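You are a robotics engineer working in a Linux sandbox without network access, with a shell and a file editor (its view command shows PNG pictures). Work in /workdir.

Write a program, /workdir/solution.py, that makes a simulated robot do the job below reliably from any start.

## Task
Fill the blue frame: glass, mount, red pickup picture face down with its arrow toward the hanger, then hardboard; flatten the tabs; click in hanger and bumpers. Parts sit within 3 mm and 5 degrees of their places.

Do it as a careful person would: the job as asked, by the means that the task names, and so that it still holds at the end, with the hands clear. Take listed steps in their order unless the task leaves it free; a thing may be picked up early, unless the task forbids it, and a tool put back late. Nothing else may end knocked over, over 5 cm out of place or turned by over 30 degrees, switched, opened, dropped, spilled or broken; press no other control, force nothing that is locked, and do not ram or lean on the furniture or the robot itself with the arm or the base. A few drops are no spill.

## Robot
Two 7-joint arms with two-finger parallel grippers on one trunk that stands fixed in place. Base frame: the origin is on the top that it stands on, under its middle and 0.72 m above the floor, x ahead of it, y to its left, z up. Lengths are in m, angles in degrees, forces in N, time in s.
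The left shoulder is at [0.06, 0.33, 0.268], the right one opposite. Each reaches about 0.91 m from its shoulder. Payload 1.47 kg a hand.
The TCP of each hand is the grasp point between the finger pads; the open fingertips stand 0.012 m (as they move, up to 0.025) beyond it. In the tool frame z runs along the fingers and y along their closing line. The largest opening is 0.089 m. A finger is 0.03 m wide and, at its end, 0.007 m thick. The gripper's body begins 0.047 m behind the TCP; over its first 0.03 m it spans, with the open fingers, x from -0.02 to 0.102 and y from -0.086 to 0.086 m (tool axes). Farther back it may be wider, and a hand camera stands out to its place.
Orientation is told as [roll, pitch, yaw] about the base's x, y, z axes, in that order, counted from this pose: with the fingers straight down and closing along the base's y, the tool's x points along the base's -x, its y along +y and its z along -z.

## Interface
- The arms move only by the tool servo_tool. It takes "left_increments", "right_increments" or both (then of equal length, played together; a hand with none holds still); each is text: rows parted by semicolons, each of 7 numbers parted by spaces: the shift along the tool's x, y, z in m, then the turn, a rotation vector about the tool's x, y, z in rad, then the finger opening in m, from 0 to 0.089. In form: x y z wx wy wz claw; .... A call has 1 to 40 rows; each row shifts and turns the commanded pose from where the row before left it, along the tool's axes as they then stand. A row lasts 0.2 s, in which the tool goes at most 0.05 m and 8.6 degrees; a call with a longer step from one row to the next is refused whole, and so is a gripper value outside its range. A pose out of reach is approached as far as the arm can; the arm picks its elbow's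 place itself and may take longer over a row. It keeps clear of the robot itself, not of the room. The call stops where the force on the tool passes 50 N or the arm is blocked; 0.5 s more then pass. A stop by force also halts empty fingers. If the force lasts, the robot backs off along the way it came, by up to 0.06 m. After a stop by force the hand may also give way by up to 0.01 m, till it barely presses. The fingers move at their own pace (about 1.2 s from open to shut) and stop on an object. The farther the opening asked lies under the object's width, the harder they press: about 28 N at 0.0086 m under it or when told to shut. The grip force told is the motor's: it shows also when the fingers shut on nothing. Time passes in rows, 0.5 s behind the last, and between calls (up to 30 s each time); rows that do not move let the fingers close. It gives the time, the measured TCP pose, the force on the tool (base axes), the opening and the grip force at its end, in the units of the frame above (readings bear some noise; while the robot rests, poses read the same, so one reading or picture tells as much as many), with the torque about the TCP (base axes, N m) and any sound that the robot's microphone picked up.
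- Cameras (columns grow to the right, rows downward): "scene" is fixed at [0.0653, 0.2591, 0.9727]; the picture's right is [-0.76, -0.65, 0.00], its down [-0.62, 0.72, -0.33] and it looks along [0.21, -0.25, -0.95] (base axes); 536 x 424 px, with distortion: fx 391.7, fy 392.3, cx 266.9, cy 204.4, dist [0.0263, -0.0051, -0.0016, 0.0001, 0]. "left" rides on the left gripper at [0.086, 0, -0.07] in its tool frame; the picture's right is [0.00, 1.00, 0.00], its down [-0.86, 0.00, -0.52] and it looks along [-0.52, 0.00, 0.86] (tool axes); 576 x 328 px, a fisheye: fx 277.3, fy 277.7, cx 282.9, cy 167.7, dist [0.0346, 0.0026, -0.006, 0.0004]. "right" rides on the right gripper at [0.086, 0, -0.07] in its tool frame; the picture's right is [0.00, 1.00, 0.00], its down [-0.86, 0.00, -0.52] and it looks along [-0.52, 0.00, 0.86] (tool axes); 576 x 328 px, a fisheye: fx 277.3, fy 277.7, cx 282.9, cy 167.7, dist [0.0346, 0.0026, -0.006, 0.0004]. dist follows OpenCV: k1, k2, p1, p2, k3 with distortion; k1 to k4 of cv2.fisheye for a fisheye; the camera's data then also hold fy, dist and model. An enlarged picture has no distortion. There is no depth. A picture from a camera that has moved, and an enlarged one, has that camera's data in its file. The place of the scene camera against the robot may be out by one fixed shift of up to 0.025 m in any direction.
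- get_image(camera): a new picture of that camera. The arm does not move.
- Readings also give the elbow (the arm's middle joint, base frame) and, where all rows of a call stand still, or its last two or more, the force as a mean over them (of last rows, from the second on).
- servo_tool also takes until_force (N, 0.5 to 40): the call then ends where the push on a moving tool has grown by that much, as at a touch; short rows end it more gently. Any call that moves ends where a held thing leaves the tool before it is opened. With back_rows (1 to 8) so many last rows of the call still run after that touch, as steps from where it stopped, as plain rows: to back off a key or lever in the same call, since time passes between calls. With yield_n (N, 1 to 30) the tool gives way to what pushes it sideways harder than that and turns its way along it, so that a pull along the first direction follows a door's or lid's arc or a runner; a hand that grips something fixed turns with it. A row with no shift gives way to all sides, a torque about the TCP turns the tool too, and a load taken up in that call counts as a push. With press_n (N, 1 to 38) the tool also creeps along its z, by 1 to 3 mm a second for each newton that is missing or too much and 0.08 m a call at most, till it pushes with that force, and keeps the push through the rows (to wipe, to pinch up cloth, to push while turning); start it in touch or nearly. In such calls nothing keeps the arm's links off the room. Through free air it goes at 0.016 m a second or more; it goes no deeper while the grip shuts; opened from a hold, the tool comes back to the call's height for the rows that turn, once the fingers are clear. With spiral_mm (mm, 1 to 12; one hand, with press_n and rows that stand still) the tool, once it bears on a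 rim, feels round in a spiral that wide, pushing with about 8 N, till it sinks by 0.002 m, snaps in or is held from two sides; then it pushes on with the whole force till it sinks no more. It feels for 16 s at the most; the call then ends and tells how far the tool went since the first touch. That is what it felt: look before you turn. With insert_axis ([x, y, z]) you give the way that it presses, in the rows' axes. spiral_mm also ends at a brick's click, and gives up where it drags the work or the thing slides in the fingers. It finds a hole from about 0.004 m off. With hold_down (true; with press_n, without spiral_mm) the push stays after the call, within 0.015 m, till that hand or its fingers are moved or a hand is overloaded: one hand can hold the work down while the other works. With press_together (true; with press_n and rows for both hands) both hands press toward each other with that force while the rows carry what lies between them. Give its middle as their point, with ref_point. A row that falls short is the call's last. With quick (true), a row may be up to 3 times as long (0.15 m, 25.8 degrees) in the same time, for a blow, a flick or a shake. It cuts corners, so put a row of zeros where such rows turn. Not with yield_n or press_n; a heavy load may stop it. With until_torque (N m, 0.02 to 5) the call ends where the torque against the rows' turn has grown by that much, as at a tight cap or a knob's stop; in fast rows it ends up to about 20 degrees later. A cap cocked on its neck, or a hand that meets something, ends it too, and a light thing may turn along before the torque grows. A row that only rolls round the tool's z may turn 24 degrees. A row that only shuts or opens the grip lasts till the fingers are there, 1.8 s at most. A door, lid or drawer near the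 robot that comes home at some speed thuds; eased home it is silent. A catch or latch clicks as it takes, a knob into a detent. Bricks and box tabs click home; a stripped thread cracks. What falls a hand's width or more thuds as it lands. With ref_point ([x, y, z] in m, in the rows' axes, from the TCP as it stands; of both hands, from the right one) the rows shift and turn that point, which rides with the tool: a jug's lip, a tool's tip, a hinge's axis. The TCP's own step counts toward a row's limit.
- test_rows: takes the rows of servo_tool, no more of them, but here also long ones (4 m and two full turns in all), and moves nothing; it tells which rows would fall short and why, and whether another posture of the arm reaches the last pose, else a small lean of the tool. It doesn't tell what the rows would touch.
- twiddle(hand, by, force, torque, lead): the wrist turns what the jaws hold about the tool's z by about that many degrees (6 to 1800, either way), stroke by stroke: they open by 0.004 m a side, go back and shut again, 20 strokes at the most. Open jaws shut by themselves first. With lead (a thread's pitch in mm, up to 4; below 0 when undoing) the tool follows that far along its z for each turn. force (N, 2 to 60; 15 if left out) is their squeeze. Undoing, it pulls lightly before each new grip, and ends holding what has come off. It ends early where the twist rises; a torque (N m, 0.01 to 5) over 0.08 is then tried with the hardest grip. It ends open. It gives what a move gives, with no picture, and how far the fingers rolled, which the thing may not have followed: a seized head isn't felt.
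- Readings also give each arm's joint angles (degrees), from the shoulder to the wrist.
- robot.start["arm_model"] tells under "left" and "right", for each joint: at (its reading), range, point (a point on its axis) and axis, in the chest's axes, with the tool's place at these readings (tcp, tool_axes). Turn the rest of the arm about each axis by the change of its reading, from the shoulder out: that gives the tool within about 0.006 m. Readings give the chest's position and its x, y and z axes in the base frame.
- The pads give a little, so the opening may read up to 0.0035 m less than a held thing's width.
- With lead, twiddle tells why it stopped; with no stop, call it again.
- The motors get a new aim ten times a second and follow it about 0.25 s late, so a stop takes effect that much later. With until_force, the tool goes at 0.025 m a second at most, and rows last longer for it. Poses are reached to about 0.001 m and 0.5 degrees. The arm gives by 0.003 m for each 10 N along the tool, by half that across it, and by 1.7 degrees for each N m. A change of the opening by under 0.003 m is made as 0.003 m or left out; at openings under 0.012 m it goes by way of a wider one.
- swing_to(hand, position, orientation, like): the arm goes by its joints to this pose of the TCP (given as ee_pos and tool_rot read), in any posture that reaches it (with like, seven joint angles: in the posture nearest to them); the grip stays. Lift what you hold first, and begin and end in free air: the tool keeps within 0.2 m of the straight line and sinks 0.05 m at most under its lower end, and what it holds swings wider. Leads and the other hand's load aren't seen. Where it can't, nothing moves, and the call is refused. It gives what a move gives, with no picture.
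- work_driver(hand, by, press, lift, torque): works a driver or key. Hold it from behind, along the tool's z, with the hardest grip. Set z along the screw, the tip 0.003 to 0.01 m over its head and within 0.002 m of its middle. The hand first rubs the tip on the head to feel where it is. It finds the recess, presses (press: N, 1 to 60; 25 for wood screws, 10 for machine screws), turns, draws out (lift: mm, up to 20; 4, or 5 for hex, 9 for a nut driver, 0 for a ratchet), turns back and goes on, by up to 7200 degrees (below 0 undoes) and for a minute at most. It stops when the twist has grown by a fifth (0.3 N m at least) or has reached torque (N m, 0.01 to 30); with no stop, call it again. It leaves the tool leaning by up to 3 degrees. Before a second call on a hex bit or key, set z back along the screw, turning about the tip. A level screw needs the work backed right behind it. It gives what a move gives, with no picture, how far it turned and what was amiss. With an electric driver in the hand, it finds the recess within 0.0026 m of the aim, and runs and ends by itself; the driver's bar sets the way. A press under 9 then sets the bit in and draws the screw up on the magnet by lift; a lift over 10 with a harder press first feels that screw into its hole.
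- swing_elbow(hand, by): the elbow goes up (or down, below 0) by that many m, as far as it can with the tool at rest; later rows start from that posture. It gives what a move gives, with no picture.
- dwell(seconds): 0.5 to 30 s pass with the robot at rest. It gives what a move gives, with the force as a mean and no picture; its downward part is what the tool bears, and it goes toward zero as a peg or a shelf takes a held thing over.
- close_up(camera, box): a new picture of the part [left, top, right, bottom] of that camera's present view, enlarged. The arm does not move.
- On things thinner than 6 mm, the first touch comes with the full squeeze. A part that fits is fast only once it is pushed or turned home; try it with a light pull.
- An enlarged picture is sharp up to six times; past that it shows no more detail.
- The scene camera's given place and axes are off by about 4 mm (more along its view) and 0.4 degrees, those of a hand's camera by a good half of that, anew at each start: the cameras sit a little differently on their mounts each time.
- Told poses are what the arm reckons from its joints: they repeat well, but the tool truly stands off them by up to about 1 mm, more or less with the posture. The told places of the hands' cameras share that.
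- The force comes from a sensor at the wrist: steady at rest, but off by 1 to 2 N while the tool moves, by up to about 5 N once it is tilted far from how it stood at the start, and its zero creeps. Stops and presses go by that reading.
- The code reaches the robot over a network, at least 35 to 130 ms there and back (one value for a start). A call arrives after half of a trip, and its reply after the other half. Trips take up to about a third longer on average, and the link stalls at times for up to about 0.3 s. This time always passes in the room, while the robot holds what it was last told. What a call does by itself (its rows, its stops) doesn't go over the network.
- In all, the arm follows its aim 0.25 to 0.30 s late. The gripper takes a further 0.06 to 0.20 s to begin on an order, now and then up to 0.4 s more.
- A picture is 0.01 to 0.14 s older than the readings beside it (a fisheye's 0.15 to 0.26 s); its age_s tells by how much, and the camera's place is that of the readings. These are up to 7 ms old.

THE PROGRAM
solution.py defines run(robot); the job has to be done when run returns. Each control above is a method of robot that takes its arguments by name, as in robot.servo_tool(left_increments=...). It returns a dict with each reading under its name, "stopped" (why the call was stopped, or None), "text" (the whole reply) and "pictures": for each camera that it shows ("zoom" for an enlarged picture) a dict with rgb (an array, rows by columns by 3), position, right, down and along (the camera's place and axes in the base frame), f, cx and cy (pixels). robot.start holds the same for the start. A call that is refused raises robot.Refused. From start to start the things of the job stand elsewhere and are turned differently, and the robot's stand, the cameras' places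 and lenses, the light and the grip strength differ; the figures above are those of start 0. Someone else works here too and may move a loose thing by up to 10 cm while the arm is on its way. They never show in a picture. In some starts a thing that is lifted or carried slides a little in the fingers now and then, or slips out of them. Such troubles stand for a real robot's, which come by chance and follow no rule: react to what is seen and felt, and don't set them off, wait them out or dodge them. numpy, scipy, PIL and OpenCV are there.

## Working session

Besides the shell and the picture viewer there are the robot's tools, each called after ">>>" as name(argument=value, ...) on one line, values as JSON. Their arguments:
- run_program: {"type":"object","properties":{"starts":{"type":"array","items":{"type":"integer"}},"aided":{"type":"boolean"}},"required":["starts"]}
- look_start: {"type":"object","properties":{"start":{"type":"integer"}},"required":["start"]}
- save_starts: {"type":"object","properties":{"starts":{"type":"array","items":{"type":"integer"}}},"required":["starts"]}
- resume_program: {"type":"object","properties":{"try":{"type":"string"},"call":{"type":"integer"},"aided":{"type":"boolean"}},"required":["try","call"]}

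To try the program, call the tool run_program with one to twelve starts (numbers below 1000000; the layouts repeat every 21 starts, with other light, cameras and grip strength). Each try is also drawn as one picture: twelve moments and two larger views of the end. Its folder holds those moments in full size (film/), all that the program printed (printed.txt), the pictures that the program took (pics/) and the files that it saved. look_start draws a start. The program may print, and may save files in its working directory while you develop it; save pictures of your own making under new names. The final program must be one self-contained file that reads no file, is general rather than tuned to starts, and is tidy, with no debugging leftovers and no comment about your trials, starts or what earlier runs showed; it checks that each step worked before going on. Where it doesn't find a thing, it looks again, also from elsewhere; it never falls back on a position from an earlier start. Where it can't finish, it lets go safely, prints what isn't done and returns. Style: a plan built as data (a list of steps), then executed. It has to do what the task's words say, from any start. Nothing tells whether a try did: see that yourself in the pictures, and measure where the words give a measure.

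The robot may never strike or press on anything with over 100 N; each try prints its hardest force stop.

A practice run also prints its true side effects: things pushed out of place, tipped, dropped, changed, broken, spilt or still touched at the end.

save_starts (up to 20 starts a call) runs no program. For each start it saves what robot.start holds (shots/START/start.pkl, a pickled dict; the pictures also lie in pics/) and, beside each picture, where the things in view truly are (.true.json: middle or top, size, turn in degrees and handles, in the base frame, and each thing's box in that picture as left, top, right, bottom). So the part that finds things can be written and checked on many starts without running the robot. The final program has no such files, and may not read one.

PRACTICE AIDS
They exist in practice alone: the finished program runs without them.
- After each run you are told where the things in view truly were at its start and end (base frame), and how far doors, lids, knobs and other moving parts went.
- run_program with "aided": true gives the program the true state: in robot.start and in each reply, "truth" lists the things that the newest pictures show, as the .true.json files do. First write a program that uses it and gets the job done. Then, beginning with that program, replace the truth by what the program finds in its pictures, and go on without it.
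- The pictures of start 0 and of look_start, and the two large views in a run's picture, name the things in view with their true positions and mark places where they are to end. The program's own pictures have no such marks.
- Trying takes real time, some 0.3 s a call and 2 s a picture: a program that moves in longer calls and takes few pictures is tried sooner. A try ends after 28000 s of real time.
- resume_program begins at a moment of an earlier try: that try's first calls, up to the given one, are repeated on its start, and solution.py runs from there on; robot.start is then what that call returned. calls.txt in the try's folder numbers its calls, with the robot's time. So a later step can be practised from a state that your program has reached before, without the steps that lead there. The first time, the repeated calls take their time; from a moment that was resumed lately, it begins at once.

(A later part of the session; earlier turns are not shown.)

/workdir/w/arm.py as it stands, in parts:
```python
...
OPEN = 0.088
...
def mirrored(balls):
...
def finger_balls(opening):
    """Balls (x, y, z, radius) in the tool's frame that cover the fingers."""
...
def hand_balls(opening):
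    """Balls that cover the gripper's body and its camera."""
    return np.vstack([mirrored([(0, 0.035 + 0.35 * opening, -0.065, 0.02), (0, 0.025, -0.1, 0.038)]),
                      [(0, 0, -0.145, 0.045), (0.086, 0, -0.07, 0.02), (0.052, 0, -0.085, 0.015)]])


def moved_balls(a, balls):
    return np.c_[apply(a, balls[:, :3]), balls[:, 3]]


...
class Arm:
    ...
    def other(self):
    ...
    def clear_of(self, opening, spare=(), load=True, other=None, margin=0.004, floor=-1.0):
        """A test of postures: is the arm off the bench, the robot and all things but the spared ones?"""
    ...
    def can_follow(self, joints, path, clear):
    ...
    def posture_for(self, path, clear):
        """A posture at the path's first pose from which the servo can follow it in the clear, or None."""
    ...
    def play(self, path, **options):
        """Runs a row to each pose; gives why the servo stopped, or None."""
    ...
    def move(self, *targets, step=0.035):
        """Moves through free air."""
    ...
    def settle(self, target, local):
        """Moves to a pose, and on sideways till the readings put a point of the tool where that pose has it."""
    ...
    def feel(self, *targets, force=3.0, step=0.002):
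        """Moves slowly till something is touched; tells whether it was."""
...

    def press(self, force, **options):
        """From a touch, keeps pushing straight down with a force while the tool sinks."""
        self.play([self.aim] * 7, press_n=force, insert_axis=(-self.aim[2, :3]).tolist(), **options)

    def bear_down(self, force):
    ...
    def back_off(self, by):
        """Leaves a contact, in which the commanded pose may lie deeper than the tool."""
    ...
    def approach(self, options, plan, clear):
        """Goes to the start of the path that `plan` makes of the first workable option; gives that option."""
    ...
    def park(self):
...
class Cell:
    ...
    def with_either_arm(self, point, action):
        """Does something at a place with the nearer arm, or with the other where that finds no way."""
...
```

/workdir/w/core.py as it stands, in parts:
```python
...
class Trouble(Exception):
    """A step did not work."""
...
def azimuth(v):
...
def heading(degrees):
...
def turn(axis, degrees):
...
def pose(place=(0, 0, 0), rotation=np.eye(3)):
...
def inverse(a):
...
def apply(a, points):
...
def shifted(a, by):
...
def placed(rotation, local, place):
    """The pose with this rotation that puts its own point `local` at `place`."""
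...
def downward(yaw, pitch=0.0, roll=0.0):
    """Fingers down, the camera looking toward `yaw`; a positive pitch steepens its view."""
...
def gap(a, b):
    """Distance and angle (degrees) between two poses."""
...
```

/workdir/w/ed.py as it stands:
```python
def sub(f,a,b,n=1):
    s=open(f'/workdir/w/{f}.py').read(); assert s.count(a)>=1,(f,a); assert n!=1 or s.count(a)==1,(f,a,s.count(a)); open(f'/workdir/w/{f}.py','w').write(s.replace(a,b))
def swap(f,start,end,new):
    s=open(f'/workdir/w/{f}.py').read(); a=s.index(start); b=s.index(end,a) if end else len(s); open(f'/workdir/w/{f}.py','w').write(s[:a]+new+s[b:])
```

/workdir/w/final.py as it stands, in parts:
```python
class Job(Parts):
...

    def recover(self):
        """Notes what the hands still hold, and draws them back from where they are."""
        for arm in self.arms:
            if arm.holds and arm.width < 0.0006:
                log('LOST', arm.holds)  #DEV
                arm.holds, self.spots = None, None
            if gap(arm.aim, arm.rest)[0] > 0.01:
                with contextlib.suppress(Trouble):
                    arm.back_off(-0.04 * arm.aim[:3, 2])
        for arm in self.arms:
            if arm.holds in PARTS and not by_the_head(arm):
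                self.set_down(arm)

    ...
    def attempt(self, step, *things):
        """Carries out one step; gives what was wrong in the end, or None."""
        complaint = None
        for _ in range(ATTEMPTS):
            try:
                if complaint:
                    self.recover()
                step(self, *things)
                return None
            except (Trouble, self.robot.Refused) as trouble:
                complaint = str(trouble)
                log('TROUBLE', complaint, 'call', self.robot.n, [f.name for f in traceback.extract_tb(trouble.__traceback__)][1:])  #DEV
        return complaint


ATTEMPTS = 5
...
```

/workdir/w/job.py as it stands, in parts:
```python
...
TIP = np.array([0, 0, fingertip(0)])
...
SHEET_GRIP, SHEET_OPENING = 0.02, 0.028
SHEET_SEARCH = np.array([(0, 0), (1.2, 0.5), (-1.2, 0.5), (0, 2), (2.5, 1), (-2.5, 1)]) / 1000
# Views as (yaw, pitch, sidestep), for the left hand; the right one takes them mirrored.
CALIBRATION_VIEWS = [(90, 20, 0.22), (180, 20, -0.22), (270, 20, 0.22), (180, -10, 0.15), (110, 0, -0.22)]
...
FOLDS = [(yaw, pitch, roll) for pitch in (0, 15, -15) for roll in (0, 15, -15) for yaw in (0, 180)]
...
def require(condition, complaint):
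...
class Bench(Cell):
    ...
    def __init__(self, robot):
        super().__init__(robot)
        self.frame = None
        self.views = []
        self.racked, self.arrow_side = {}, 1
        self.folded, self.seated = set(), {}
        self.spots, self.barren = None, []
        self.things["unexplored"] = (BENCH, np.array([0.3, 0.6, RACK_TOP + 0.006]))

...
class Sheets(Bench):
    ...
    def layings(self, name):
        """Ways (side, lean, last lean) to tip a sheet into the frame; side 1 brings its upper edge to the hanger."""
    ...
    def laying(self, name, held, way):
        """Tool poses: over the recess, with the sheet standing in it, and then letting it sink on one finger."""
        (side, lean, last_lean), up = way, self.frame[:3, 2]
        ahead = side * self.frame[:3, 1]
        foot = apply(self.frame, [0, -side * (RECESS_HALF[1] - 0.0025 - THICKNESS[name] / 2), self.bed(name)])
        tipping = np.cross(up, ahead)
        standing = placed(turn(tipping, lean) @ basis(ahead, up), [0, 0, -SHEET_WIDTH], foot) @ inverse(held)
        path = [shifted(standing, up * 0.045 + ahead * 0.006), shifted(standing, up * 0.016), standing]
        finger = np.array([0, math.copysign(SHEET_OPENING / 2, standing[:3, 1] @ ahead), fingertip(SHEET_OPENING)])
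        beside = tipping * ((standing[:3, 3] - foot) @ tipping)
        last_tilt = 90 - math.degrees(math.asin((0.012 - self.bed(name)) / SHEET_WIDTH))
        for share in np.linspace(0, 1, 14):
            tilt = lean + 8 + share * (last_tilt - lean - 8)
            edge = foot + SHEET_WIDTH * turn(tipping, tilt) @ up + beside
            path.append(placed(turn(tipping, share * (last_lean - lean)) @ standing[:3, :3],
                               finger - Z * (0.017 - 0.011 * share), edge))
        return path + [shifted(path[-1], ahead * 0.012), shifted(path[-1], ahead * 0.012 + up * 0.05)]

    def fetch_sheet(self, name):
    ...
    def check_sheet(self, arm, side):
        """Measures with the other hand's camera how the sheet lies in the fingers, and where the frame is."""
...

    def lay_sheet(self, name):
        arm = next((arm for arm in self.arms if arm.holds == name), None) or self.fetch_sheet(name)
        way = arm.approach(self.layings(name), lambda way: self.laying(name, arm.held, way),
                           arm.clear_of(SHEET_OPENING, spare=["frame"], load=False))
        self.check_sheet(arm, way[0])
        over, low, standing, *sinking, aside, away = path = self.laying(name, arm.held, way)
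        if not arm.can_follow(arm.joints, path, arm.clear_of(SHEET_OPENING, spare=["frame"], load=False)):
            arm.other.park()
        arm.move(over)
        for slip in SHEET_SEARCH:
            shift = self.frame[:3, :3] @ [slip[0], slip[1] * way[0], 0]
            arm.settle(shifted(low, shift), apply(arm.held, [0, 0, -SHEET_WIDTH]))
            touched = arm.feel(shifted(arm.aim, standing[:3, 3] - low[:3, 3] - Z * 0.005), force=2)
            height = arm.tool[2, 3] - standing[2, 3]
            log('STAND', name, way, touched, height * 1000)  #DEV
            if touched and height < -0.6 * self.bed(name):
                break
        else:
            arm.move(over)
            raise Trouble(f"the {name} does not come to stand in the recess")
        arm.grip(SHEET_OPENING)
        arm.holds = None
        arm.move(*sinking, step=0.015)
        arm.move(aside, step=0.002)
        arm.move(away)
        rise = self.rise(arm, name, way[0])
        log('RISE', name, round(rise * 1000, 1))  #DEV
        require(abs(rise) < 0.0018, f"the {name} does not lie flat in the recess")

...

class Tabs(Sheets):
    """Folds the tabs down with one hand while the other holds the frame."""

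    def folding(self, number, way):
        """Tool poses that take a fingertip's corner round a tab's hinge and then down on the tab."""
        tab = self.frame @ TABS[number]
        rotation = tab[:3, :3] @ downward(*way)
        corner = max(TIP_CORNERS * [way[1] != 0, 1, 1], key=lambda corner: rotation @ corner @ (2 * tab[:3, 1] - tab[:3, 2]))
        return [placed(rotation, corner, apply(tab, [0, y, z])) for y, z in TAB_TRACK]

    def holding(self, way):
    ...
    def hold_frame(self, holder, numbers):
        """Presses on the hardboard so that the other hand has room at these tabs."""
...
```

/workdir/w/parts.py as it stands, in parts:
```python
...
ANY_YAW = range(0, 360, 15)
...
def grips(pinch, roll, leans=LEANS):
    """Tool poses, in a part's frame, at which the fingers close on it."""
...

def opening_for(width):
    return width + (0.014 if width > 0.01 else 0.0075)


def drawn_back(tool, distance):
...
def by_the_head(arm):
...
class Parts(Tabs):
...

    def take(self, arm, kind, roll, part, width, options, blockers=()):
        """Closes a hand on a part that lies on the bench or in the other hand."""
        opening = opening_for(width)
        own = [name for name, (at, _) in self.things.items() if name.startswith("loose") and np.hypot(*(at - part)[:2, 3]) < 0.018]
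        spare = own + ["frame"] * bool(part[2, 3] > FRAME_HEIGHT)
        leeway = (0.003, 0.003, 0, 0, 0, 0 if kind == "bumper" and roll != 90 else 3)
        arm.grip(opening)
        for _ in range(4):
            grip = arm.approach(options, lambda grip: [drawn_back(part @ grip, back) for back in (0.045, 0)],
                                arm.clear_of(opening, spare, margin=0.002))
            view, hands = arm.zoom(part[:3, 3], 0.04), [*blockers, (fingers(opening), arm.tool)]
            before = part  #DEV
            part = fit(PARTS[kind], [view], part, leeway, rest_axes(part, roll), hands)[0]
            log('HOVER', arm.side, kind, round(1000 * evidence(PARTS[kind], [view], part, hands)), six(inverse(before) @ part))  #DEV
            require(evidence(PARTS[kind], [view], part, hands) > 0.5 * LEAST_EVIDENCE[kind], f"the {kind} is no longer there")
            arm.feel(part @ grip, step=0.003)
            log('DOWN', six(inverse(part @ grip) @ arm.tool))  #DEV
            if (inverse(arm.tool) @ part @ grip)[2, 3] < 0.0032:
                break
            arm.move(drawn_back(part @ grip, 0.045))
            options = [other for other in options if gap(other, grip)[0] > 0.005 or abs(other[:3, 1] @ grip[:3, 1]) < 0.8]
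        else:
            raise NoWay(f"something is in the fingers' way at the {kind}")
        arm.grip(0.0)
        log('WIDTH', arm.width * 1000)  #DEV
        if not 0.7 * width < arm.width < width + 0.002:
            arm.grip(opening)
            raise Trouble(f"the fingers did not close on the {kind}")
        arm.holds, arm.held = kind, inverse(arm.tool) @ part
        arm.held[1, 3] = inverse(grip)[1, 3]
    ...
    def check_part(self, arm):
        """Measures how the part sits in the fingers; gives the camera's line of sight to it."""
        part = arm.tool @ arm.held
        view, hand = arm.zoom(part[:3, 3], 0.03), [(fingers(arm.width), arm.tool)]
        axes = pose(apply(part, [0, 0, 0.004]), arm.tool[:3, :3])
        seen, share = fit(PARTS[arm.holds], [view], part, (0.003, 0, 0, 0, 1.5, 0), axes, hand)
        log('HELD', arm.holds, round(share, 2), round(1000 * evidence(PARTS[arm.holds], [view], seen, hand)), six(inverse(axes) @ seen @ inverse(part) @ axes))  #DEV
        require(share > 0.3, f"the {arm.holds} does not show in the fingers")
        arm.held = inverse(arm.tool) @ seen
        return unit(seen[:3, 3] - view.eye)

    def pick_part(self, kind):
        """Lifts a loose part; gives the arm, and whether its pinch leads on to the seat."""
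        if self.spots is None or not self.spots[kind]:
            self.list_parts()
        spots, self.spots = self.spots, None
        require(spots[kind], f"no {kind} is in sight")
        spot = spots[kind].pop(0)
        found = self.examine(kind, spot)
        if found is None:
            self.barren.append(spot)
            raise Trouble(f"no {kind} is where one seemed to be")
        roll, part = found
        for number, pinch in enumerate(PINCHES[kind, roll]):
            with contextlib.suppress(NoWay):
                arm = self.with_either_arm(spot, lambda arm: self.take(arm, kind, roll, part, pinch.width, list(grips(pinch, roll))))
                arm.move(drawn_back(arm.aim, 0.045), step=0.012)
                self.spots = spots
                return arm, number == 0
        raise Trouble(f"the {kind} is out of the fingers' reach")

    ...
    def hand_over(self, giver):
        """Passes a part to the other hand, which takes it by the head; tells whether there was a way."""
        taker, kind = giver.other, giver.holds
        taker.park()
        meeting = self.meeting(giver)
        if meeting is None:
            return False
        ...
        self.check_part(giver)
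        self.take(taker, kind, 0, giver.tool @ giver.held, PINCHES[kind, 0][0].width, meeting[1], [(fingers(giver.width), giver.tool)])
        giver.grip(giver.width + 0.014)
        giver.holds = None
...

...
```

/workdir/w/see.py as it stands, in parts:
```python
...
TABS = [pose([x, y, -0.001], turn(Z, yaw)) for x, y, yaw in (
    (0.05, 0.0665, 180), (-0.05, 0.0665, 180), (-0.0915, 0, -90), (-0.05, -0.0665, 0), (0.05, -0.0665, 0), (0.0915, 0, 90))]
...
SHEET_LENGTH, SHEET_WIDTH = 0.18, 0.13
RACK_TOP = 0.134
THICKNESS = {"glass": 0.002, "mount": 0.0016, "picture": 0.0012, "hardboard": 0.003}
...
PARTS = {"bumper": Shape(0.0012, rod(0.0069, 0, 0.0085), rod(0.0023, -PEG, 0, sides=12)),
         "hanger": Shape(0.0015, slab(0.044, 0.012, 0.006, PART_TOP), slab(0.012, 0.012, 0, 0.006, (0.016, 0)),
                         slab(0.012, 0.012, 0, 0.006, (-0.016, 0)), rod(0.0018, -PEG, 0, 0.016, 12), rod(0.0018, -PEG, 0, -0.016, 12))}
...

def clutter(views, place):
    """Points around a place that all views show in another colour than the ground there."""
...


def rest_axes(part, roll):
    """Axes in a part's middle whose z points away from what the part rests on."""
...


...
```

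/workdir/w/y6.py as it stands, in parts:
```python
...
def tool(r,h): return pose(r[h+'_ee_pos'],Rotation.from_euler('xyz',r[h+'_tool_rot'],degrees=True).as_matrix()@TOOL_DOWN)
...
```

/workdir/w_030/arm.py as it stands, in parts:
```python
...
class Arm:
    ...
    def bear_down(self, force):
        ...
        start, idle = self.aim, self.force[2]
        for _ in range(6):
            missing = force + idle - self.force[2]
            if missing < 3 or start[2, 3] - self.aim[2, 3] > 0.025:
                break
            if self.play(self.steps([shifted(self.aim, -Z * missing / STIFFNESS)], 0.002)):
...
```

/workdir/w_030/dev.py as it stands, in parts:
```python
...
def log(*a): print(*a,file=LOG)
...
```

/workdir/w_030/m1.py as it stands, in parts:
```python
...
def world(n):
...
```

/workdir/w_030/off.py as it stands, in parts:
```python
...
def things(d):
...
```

View /workdir/w/t.png

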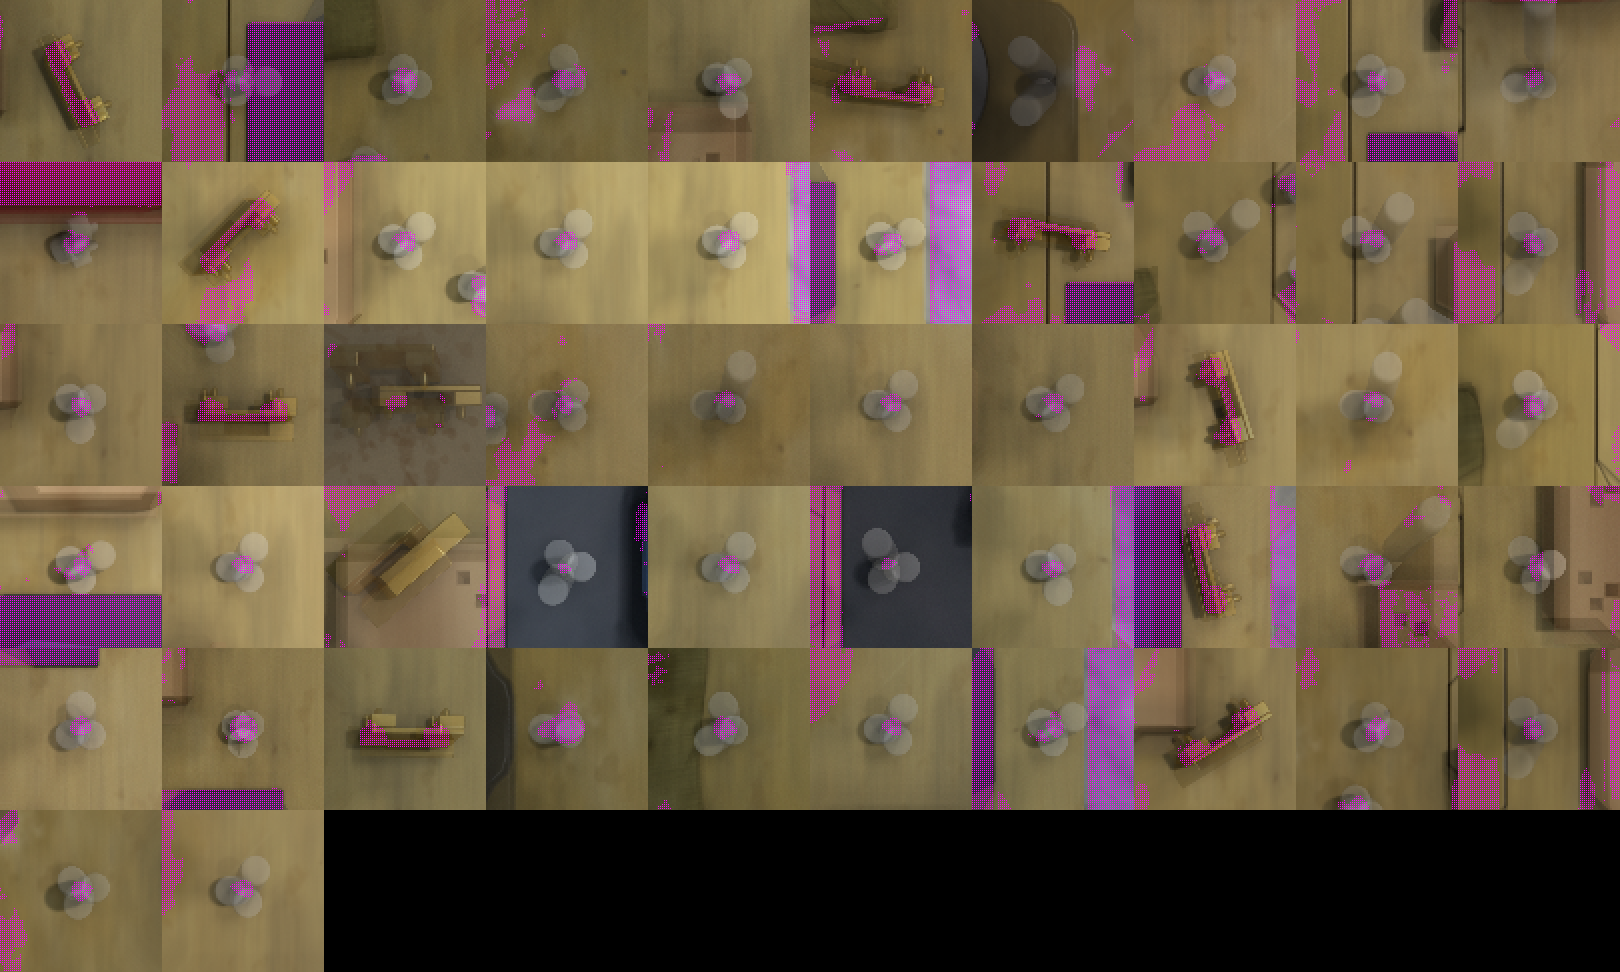

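```bash
cd /workdir; python - <<'E'
exec(open('/workdir/w/ed.py').read())
swap('see','def clutter(views, place):','def rest_axes','')
swap('arm','''    return np.vstack([mirrored([(0, 0.035 + 0.35''','\n\ndef moved_balls','''    return np.vstack([mirrored([(0, 0.035 + 0.35 * opening, -0.061, 0.02), (0, 0.025, -0.1, 0.038), (0, 0.043, -0.16, 0.013),
                                (-0.044, 0.01, -0.09, 0.017), (-0.044, 0.01, -0.11, 0.017)]),
                      [(0, 0, -0.145, 0.045), (0.091, 0, -0.077, 0.021), (0.058, 0, -0.103, 0.015)]])
''')
sub('arm','''    def press(self, force, **options):
        """From a touch, keeps pushing straight down with a force while the tool sinks."""
        self.play([self.aim] * 7, press_n=force, insert_axis=(-self.aim[2, :3]).tolist(), **options)
''','''    def press(self, force, drag=0 * Z, **options):
        """From a touch, keeps pushing straight down with a force while the tool sinks or is dragged sideways."""
        path = [shifted(self.aim, drag * share) for share in np.linspace(0, 1, 7)]
        self.play(path, press_n=force, insert_axis=(-self.aim[2, :3]).tolist(), **options)
''')
# sheets
sub('job','''        self.racked, self.arrow_side = {}, 1
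''','''        self.racked, self.laid, self.arrow_side = {}, {}, 1
''')
sub('job','''SHEET_SEARCH = np.array([(0, 0), (1.2, 0.5), (-1.2, 0.5), (0, 2), (2.5, 1), (-2.5, 1)]) / 1000
''','''# Places, along the recess's wall and away from it, at which a sheet's foot is tried; and drags that bed a sheet.
SHEET_SEARCH = np.array([(0, 2.5, 0), (-1.3, 3, 0), (1.3, 3, 0), (0, 4.5, 0), (-2.6, 3.5, 0), (2.6, 3.5, 0)]) / 1000
SHEET_DRAGS = np.array([(0, -5, 0), (0, -5, 0), (3, -3, 0), (-5, -3, 0), (0, 0, 0)]) / 1000
''')
sub('job','RECESS_HALF[1] - 0.0025 - THICKNESS[name] / 2','RECESS_HALF[1] - THICKNESS[name] / 2')
sub('job','up * 0.045 + ahead * 0.006','up * 0.045 + ahead * 0.008')
swap('job','    def lay_sheet(self, name):','\n\nclass Tabs','''    def tip_in(self, arm):
        """Stands the held sheet against one wall of the recess and lets it sink toward the other."""
        name = arm.holds
        way = arm.approach(self.layings(name), lambda way: self.laying(name, arm.held, way),
                           arm.clear_of(SHEET_OPENING, spare=["frame"], load=False))
        self.check_sheet(arm, way[0])
        over, low, standing, *sinking, aside, away = path = self.laying(name, arm.held, way)
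        if not arm.can_follow(arm.joints, path, arm.clear_of(SHEET_OPENING, spare=["frame"], load=False)):
            arm.other.park()
        arm.move(over)
        for along, off, _ in SHEET_SEARCH:
            ahead = self.frame[:3, 1] * way[0] * off
            arm.settle(shifted(low, self.frame[:3, 0] * along + ahead), apply(arm.held, [0, 0, -SHEET_WIDTH]))
            touched = arm.feel(shifted(arm.aim, standing[:3, 3] - low[:3, 3] - Z * 0.005), force=2)
            height = arm.tool[2, 3] - standing[2, 3]
            log('STAND', name, way, touched, height * 1000)  #DEV
            if touched and height < -0.6 * self.bed(name):
                break
        else:
            arm.move(over)
            raise Trouble(f"the {name} does not come to stand in the recess")
        arm.move(shifted(arm.aim, -ahead), step=0.001)
        arm.grip(SHEET_OPENING)
        arm.holds, self.laid[name] = None, way[0]
        arm.move(*sinking, step=0.015)
        arm.move(aside, step=0.002)
        arm.move(away)

    def bed_sheet(self, arm, name):
        """Feels whether a sheet's last edge has come down, and drags the sheet off the rim if not."""
        axes = self.frame @ pose(rotation=turn(Z, 90 - 90 * self.laid[name]))

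        def plan(angles):
            spots = [placed(axes[:3, :3] @ downward(*angles), TIP, apply(axes, Y * y)) for y in (0.079, 0.051)]
            return [shifted(at, Z * lift) for at in spots for lift in (0.03, -0.012, 0.03)]

        def height(over, deep):
            arm.move(over, shifted(deep, Z * 0.026))
            arm.feel(deep, force=2.5)
            return apply(inverse(axes), apply(arm.tool, TIP))[2]
        arm.grip(0.0)
        angles = [(yaw, 0, roll) for roll in (0, 15, -15) for yaw in (0, 180)]
        over_rim, rim, _, over, deep, _ = plan(arm.approach(angles, plan, arm.clear_of(0.0, spare=["frame"])))
        level = height(over_rim, rim) + self.bed(name) + THICKNESS[name]
        arm.move(over_rim)
        for drag in SHEET_DRAGS:
            rise = height(over, deep) - level
            log('RISE', name, round(rise * 1000, 1))  #DEV
            if rise < 0.0015:
                break
            arm.press(5, axes[:3, :3] @ drag)
            arm.back_off(Z * 0.015)
        arm.move(over)
        require(-0.0025 < rise < 0.0015, f"the {name} does not lie flat in the recess")

    def lay_sheet(self, name):
        if name not in self.laid:
            self.tip_in(next((arm for arm in self.arms if arm.holds == name), None) or self.fetch_sheet(name))
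        else:
            self.with_either_arm(self.frame[:3, 3], self.see_frame)
        self.with_either_arm(self.frame[:3, 3], lambda arm: self.bed_sheet(arm, name))
''')
# parts
sub('parts','''def opening_for(width):''','''def sweep(tool, opening, height):
    """How far the fingers stand out toward each bearing, below a height."""
    balls = moved_balls(tool, finger_balls(opening))
    low = balls[balls[:, 2] - balls[:, 3] < height]
    return np.max(low[:, :3] @ np.array([heading(yaw) for yaw in ANY_YAW]).T + low[:, 3:], axis=0, initial=-1.0)


def promising(options, part, opening, touches):
    """The grips that may miss what the fingers have met, as (height, sweep), the likeliest first."""
    if not touches:
        return options
    heights, sweeps = zip(*touches)
    chances = [np.clip(np.min(sweeps, 0) - sweep(part @ grip, opening, max(heights)), 0, 0.006).sum() for grip in options]
    return [options[k] for k in np.argsort(-np.round(chances, 2), kind="stable") if chances[k] > 0.006]


def opening_for(width):''')
sub('parts','''    def take(self, arm, kind, roll, part, width, options, blockers=()):''','''    def take(self, arm, kind, roll, part, width, options, touches, blockers=()):''')
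sub('parts','''        for _ in range(4):
            grip = arm.approach(options, lambda grip: [drawn_back(part @ grip, back) for back in (0.045, 0)],
                                arm.clear_of(opening, spare, margin=0.002))
''','''        for _ in range(6):
            grip = arm.approach(promising(options, part, opening, touches),
                                lambda grip: [drawn_back(part @ grip, back) for back in (0.045, 0)], arm.clear_of(opening, spare, margin=0.002))
''')
sub('parts','''            arm.move(drawn_back(part @ grip, 0.045))
            options = [other for other in options if gap(other, grip)[0] > 0.005 or abs(other[:3, 1] @ grip[:3, 1]) < 0.8]
''','''            height = apply(arm.tool, TIP)[2] + 0.002
            touches.append((height, sweep(arm.tool, opening, height)))
            arm.move(drawn_back(part @ grip, 0.045))
''')
sub('parts','''        roll, part = found
''','''        (roll, part), touches = found, []
''')
sub('parts','list(grips(pinch, roll))))','list(grips(pinch, roll)), touches))')
sub('parts','meeting[1], [(fingers','meeting[1], [], [(fingers')
sub('parts','''part, (0.003, 0, 0, 0, 1.5, 0), axes, hand)''','''part, (0.003, 0, 0, 0, 1.5 * (arm.holds == "hanger"), 0), axes, hand)''')
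sub('final','''    def recover(self):
        """Notes what the hands still hold, and draws them back from where they are."""
''','''    def recover(self, regrip):
        """Notes what the hands still hold, draws them back, and puts down a part that is badly held."""
''')
sub('final','arm.holds in PARTS and not by_the_head(arm)','arm.holds in PARTS and (regrip or not by_the_head(arm))')
sub('final','''        for _ in range(ATTEMPTS):''','''        for count in range(ATTEMPTS):''')
sub('final','self.recover()','self.recover(regrip=count > 1)')
E
cat > w/m5.py <<'E'
# planning feasibility of laying, bedding and tabs for all layouts
import sys; A=sys.argv[1:]; sys.argv=sys.argv[:1]; __name__='x'
exec(open('/workdir/w/m1.py').read())
class Done(Exception): pass
for n in map(int,A):
  job,T=world(n); out=[]; t0=time.time()
  for side in (1,-1):
    job.arrow_side=side
    job.racked={name:pose([x,0.285,RACK_TOP],turn(Z,90)) for name,x in zip(THICKNESS,(0.332,0.294,0.256,0.218))}
    for name,at in job.racked.items(): job.things[name]=(at@pose([0,0,-SHEET_WIDTH/2]),np.array([SHEET_LENGTH,0.004,SHEET_WIDTH])/2)
    for name in THICKNESS:
      if side==-1 and name!='picture': del job.things[name]; continue
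      try:
        st='fetch'; sheet=job.racked[name]; arm=job.left; arm.other.park()
        out_=sheet[:3,0]*np.sign((job.frame[:3,3]-sheet[:3,3])@sheet[:3,0])
        gs=[placed(downward(azimuth(way)),TIP,sheet[:3,3]-Z*SHEET_GRIP+out_*o) for o in (0,.012,.024) for way in (-out_,out_)]
        free=arm.clear_of(SHEET_OPENING,spare=['frame',name])
        opts=(g for way in job.layings(name) for g in gs if arm.posture_for(job.laying(name,inverse(g)@sheet,way),free) is not None)
        arm.grip(.022); g=arm.approach(opts,lambda at:[shifted(at,Z*.05),at,shifted(at,Z*.05),shifted(at,Z*.05+out_*.19)],arm.clear_of(.022,spare=[name]))
        arm.grip(.002); arm.holds,arm.held=name,inverse(g)@sheet; del job.things[name]; arm.move(shifted(g,Z*.05+out_*.19))
        st='lay'; way=arm.approach(job.layings(name),lambda way:job.laying(name,arm.held,way),arm.clear_of(SHEET_OPENING,spare=['frame'],load=False))
        st='look'; arm.other.zoom=lambda *a:(_ for _ in ()).throw(Done()); arm.other.grip(OPEN)
        try: job.check_sheet(arm,way[0])
        except Done: pass
        path=job.laying(name,arm.held,way)
        if not arm.can_follow(arm.joints,path,arm.clear_of(SHEET_OPENING,spare=['frame'],load=False)): st='park'; arm.other.park()
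        arm.grip(SHEET_OPENING); arm.holds=None; arm.move(*path); job.laid[name]=way[0]
        st='bed'; who=[]
        def bed(a):
            a.feel=lambda *x,**k:(_ for _ in ()).throw(Done())
            try: job.bed_sheet(a,name)
            except Done: who.append(a.side[0]+str(round(math.degrees(math.acos(-a.aim[2,2]))))); a.move(shifted(a.aim,Z*.016))
        job.with_either_arm(job.frame[:3,3],bed)
        out.append('%s%s%s'%(name[0],'' if way[1:]==(30,30) else way[1:],who[0]))
      except Trouble as e: out.append('FAIL %s %s'%(name,st)); job.things.pop(name,None); job.left.holds=None
  order=sorted(range(6),key=lambda k:(job.frame@TABS[k])[1,3])
  for arm,nums in((job.left,order[3:]),(job.right,order[:3])):
    try:
        st='hold'; job.left.park(); job.right.park(); arm.grip(0.0); h=arm.other; h.feel=lambda *x,**k:True; h.press=lambda *x,**k:None
        job.hold_frame(h,nums)
        for k in nums:
            st='tab%d'%k; way=arm.approach(FOLDS,lambda way:job.folding(k,way),arm.clear_of(0.0,spare=['frame'])); arm.move(*job.folding(k,way))
            if way[1:]!=(0,0): out.append('t%s'%(way,))
        h.move(shifted(h.aim,Z*.05))
    except Trouble as e: out.append('FAIL '+st)
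  print(n,' '.join(out),'%.0fs'%(time.time()-t0),flush=True)
E
(python w/m5.py 0 1 2 3 4 5 6 7 8 9 10 > /tmp/a 2>&1 &  python w/m5.py 11 12 13 14 15 16 17 18 19 20 >/tmp/b 2>&1; wait); cat /tmp/a /tmp/b
```

```text
0 gl0 ml0 pl0 hl0 pl0 t(0, -15, 0) t(0, -15, 0) 7s
1 gl0 ml0 pl0 hl0 pl0 5s
2 gl0 ml0 pl0 hl0 pl0 t(0, 0, 15) 5s
3 gl0 ml0 pl0 hl0 pl0 5s
4 gl0 ml0 pl0 hl0 pl0 5s
5 gl0 ml0 pl0 hl0 pl0 t(180, -15, 0) t(180, -15, 0) 7s
6 gl0 ml0 pl0 hl0 pl0 5s
7 gl0 ml0 pl0 hl0 p(25, 20)l0 6s
8 gl0 ml0 pl0 hl0 p(25, 20)l0 t(0, 0, 15) 5s
9 gl0 ml0 pl0 hl0 pl0 5s
10 gl0 ml0 pl0 hl0 pl0 t(0, 0, 15) 6s
11 gr0 mr0 pr0 hr0 pr0 5s
12 gl0 ml0 pl0 hl0 pl0 t(0, -15, 0) t(0, -15, 0) 7s
13 gl0 ml0 pl0 hl0 pl0 t(0, 0, 15) t(0, 0, 15) 6s
14 gl0 ml0 pl0 hl0 p(20, 10)l0 11s
15 gr0 mr0 pr0 hr0 pr0 8s
16 gl0 ml0 pl0 hl0 pl0 5s
17 gl0 ml0 pl0 hl0 pl0 5s
18 gl0 ml0 pl0 hl0 pl0 5s
19 gl0 ml0 pl0 hl0 p(20, 10)l0 t(180, -15, 0) t(0, 15, 0) 6s
20 gl0 ml0 pl0 hl0 pl0 5s
```

```bash
cd /workdir && python w/build.py && wc -l w/*.py solution.py && cat w/core.py
```

```text
    17 w/a1.py
    12 w/a2.py
    11 w/a3.py
    12 w/a4.py
    17 w/a5.py
    13 w/a6.py
     5 w/a7.py
    10 w/a8.py
    23 w/ana1.py
    21 w/ana2.py
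    37 w/ana3.py
    22 w/ana4.py
   367 w/arm.py
    85 w/arm0.py
    45 w/base.py
    15 w/build.py
    31 w/c1.py
    12 w/c2.py
   248 w/core.py
    47 w/dev.py
    23 w/e1.py
    24 w/e10.py
    47 w/e11.py
    34 w/e12.py
    11 w/e13.py
    23 w/e2.py
    24 w/e3.py
    24 w/e4.py
    17 w/e5.py
    41 w/e6.py
    13 w/e7.py
    18 w/e8.py
    17 w/e9.py
     4 w/ed.py
    48 w/final.py
   335 w/job.py
    19 w/kin.py
    50 w/m1.py
     9 w/m2.py
    16 w/m3.py
    21 w/m4.py
    46 w/m5.py
    22 w/main_dev.py
    48 w/mock.py
    21 w/mont.py
    17 w/mont2.py
    33 w/off.py
   309 w/parts.py
    16 w/pk.py
   341 w/see.py
    11 w/sm.py
     9 w/t1.py
    12 w/tile.py
    11 w/x1.py
     9 w/x2.py
    27 w/x3.py
    17 w/y1.py
    20 w/y2.py
    13 w/y3.py
     6 w/y4.py
    19 w/y5.py
    14 w/y6.py
    20 w/y7.py
  1719 solution.py
  4628 total
import collections
import contextlib
import itertools
import math
import time

import cv2
import numpy as np
from scipy.ndimage import gaussian_filter1d, maximum_filter1d
from scipy.optimize import least_squares
from scipy.spatial.distance import cdist
from scipy.spatial.transform import Rotation

# --------------------------------------------------------------------------- poses
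X, Y, Z = np.eye(3)
TOOL_DOWN = np.diag([-1.0, 1.0, -1.0])


class Trouble(Exception):
    """A step did not work."""


class NoWay(Trouble):
    """An arm cannot get to a place."""


def unit(v):
    return np.asarray(v, float) / np.linalg.norm(v)


def wrap(degrees):
    return (degrees + 180.0) % 360.0 - 180.0


def azimuth(v):
    return math.degrees(math.atan2(v[1], v[0]))


def heading(degrees):
    return np.array([math.cos(math.radians(degrees)), math.sin(math.radians(degrees)), 0.0])


def spin(vector):
    """The rotation matrix of a rotation vector."""
    return cv2.Rodrigues(np.asarray(vector, float))[0]


def turn(axis, degrees):
    return spin(np.asarray(axis, float) * math.radians(degrees))


def rotvec(rotation):
    return Rotation.from_matrix(rotation).as_rotvec()


def pose(place=(0, 0, 0), rotation=np.eye(3)):
    result = np.eye(4)
    result[:3, :3], result[:3, 3] = rotation, place
    return result


def nudge(six):
    return pose(six[:3], spin(six[3:6]))


def inverse(a):
    return pose(-a[:3, :3].T @ a[:3, 3], a[:3, :3].T)


def apply(a, points):
    return np.asarray(points, float) @ a[:3, :3].T + a[:3, 3]


def shifted(a, by):
    return pose(a[:3, 3] + by, a[:3, :3])


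def at_height(a, z):
    return pose([a[0, 3], a[1, 3], z], a[:3, :3])


def turned(a, axis, degrees, about):
    rotation = turn(axis, degrees)
    return pose(about + rotation @ (a[:3, 3] - about), rotation @ a[:3, :3])


def basis(y, z):
    """The rotation with these y and z axes."""
    return np.array([np.cross(y, z), y, z]).T


def placed(rotation, local, place):
    """The pose with this rotation that puts its own point `local` at `place`."""
    return pose(np.asarray(place, float) - rotation @ np.asarray(local, float), rotation)


def downward(yaw, pitch=0.0, roll=0.0):
    """Fingers down, the camera looking toward `yaw`; a positive pitch steepens its view."""
    return turn(Z, yaw) @ turn(Y, pitch) @ turn(X, roll) @ TOOL_DOWN


def gap(a, b):
    """Distance and angle (degrees) between two poses."""
    return np.linalg.norm(a[:3, 3] - b[:3, 3]), math.degrees(np.linalg.norm(rotvec(a[:3, :3].T @ b[:3, :3])))


def between(a, b, step, degrees):
    """Even steps from pose a (left out) to pose b."""
    distance, angle = gap(a, b)
    count = max(1, math.ceil(distance / step - 1e-6), math.ceil(angle / degrees - 1e-6))
    whole = rotvec(a[:3, :3].T @ b[:3, :3])
    return [pose(a[:3, 3] + (b[:3, 3] - a[:3, 3]) * s, a[:3, :3] @ spin(whole * s))
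            for s in np.arange(1, count + 1) / count]


# --------------------------------------------------------------------------- pictures
CAMERA_MOUNT = pose([0.086, 0.0, -0.07], turn(Y, -31.2) @ turn(Z, 90))


class View:
    """A picture with the camera that took it."""

    def __init__(self, picture, correction=np.eye(4)):
        self.rgb = np.asarray(picture["rgb"])
        axes = np.array([picture["right"], picture["down"], picture["along"]], float).T
        self.told = pose(picture["position"], Rotation.from_matrix(axes).as_matrix())
        self.camera = self.told @ correction
        self.lens = np.array([[picture["f"], 0, picture["cx"]],
                              [0, picture.get("fy", picture["f"]), picture["cy"]], [0, 0, 1.0]])
        self.model = picture.get("model")
        self.dist = np.array(picture["dist"], float) if self.model else None
        self.free = np.ones(self.rgb.shape[:2], np.uint8)

    @property
    def eye(self):
        return self.camera[:3, 3]

    def project(self, points, camera=None):
        points = np.asarray(points, float)
        local = apply(inverse(self.camera if camera is None else camera), points.reshape(-1, 3))
        flat = local[:, :2] / np.maximum(local[:, 2:], 1e-4)
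        radius = np.maximum(np.linalg.norm(flat, axis=1, keepdims=True), 1e-9)
        if self.model == "fisheye":
            angle = np.arctan(radius)
            flat = flat / radius * angle * np.polyval([*self.dist[::-1], 1], angle ** 2)
        elif self.model:
            flat = flat * np.polyval([self.dist[1], self.dist[0], 1], np.minimum(radius, 1.5) ** 2)
        return (flat * np.diag(self.lens)[:2] + self.lens[:2, 2]).reshape(points.shape[:-1] + (2,))

    def ray(self, pixels):
        pixels = np.asarray(pixels, float)
        flat = pixels.reshape(-1, 1, 2)
        if self.model == "fisheye":
            flat = cv2.fisheye.undistortPoints(flat, self.lens, self.dist)
        else:
            flat = cv2.undistortPoints(flat, self.lens, self.dist)
        rays = np.c_[flat.reshape(-1, 2), np.ones(len(flat))] @ self.camera[:3, :3].T
        return (rays / np.linalg.norm(rays, axis=1, keepdims=True)).reshape(pixels.shape[:-1] + (3,))

    def on_plane(self, pixels, point, normal=Z):
        rays = self.ray(pixels)
        return self.eye + rays * (((point - self.eye) @ normal) / (rays @ normal))[..., None]

    def leave_out(self, balls):
        """Marks what lies behind these balls (x, y, z, radius) as unseen."""
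        height, width = self.free.shape
        rays = self.ray(np.dstack(np.meshgrid(np.arange(2, width, 4), np.arange(2, height, 4))))
        middles = balls[:, :3] - self.eye
        grazing = np.sqrt(np.maximum(np.sum(middles ** 2, 1) - (balls[:, 3] + 0.003) ** 2, 0))
        self.free = cv2.resize(np.all(rays @ middles.T < grazing, axis=2).astype(np.uint8), (width, height))
        return self

    def inside(self, pixels, margin=2):
        bounded = np.clip(pixels, margin, np.array(self.free.shape[::-1]) - 1 - margin)
        return np.all(bounded == pixels, axis=-1) & (self.free[bounded[..., 1].astype(int), bounded[..., 0].astype(int)] > 0)

    def sample(self, pixels):
        """Colours at a two-dimensional array of pixels."""
        pixels = np.asarray(pixels, np.float32)
        return cv2.remap(self.rgb.astype(np.float32), pixels[..., 0], pixels[..., 1], cv2.INTER_LINEAR,
                         borderMode=cv2.BORDER_REPLICATE)

    def scale(self, point):
        """Pixels to the metre at a point."""
        return self.lens[0, 0] / apply(inverse(self.camera), point)[2]


# --------------------------------------------------------------------------- kinematics
class Chain:
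    """One arm's kinematics, from the robot's own model."""

    def __init__(self, model, chest):
        self.zero = np.array(model["at"], float)
        self.limits = np.array(model["range"], float)
        self.points = apply(chest, model["point"])
        self.axes = np.array([unit(a) for a in model["axis"]]) @ chest[:3, :3].T
        self.tool = chest @ pose(model["tcp"], Rotation.from_matrix(np.array(model["tool_axes"]).T).as_matrix())

    def forward(self, joints):
        """The tool's pose, and a point on each joint's axis with that axis."""
        rotation, shift, points, axes = np.eye(3), np.zeros(3), [], []
        for point, axis, angle in zip(self.points, self.axes, np.radians(joints - self.zero)):
            points.append(rotation @ point + shift)
            axes.append(rotation @ axis)
            rotation = rotation @ spin(axis * angle)
            shift = points[-1] - rotation @ point
        return pose(shift, rotation) @ self.tool, np.array(points), np.array(axes)

    def solve(self, joints, target, rounds, free=np.ones(7)):
        """The least change of the free joints that reaches the target, or None."""
        joints = np.array(joints, float)
        for _ in range(rounds):
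            tool, points, axes = self.forward(joints)
            error = np.r_[target[:3, 3] - tool[:3, 3], 0.3 * rotvec(target[:3, :3] @ tool[:3, :3].T)]
            if np.linalg.norm(error) < 5e-4:
                return joints
            jacobian = np.vstack([np.cross(axes, tool[:3, 3] - points).T, 0.3 * axes.T]) * free
            change = jacobian.T @ np.linalg.solve(jacobian @ jacobian.T + 1e-5 * np.eye(6), error)
            joints += np.degrees(change) * min(1.0, 0.6 / np.abs(change).max())
        return None

    def room(self, joints):
        """Degrees left to the nearest joint limit."""
        return min((joints - self.limits[:, 0]).min(), (self.limits[:, 1] - joints).min())

    def follow(self, joints, path):
        """The postures that the servo takes along a path of poses, or None where it would fall short."""
        postures, here = [], self.forward(joints)[0]
        for target in path:
            for here in between(here, target, 0.025, 10.0):
                before, joints = joints, self.solve(joints, here, 6)
                if joints is None or self.room(joints) < 3 or np.abs(joints - before).max() > 35:
                    return None
                postures.append(joints)
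        return postures

    def postures(self, target):
        """Elbow-up postures that reach a pose."""
        found = []
        wrist = apply(target, [0, 0, -0.25]) - self.points[0]
        for swivel in (0, 20, -20):
            seed = np.array([azimuth(wrist) * self.axes[0][2] - 0.8 * swivel, -10, swivel, 125, 0, 70, 0.0])
            tool = self.forward(seed)[0]
            seed[6] = np.degrees(rotvec(target[:3, :3] @ tool[:3, :3].T) @ self.forward(seed)[2][6])
            joints = self.solve(seed, target, 30, np.array([1, 1, 0, 1, 1, 1, 1.0]))
            if joints is not None and self.room(wrap(joints)) > 4:
                found.append(wrap(joints))
        return found
```

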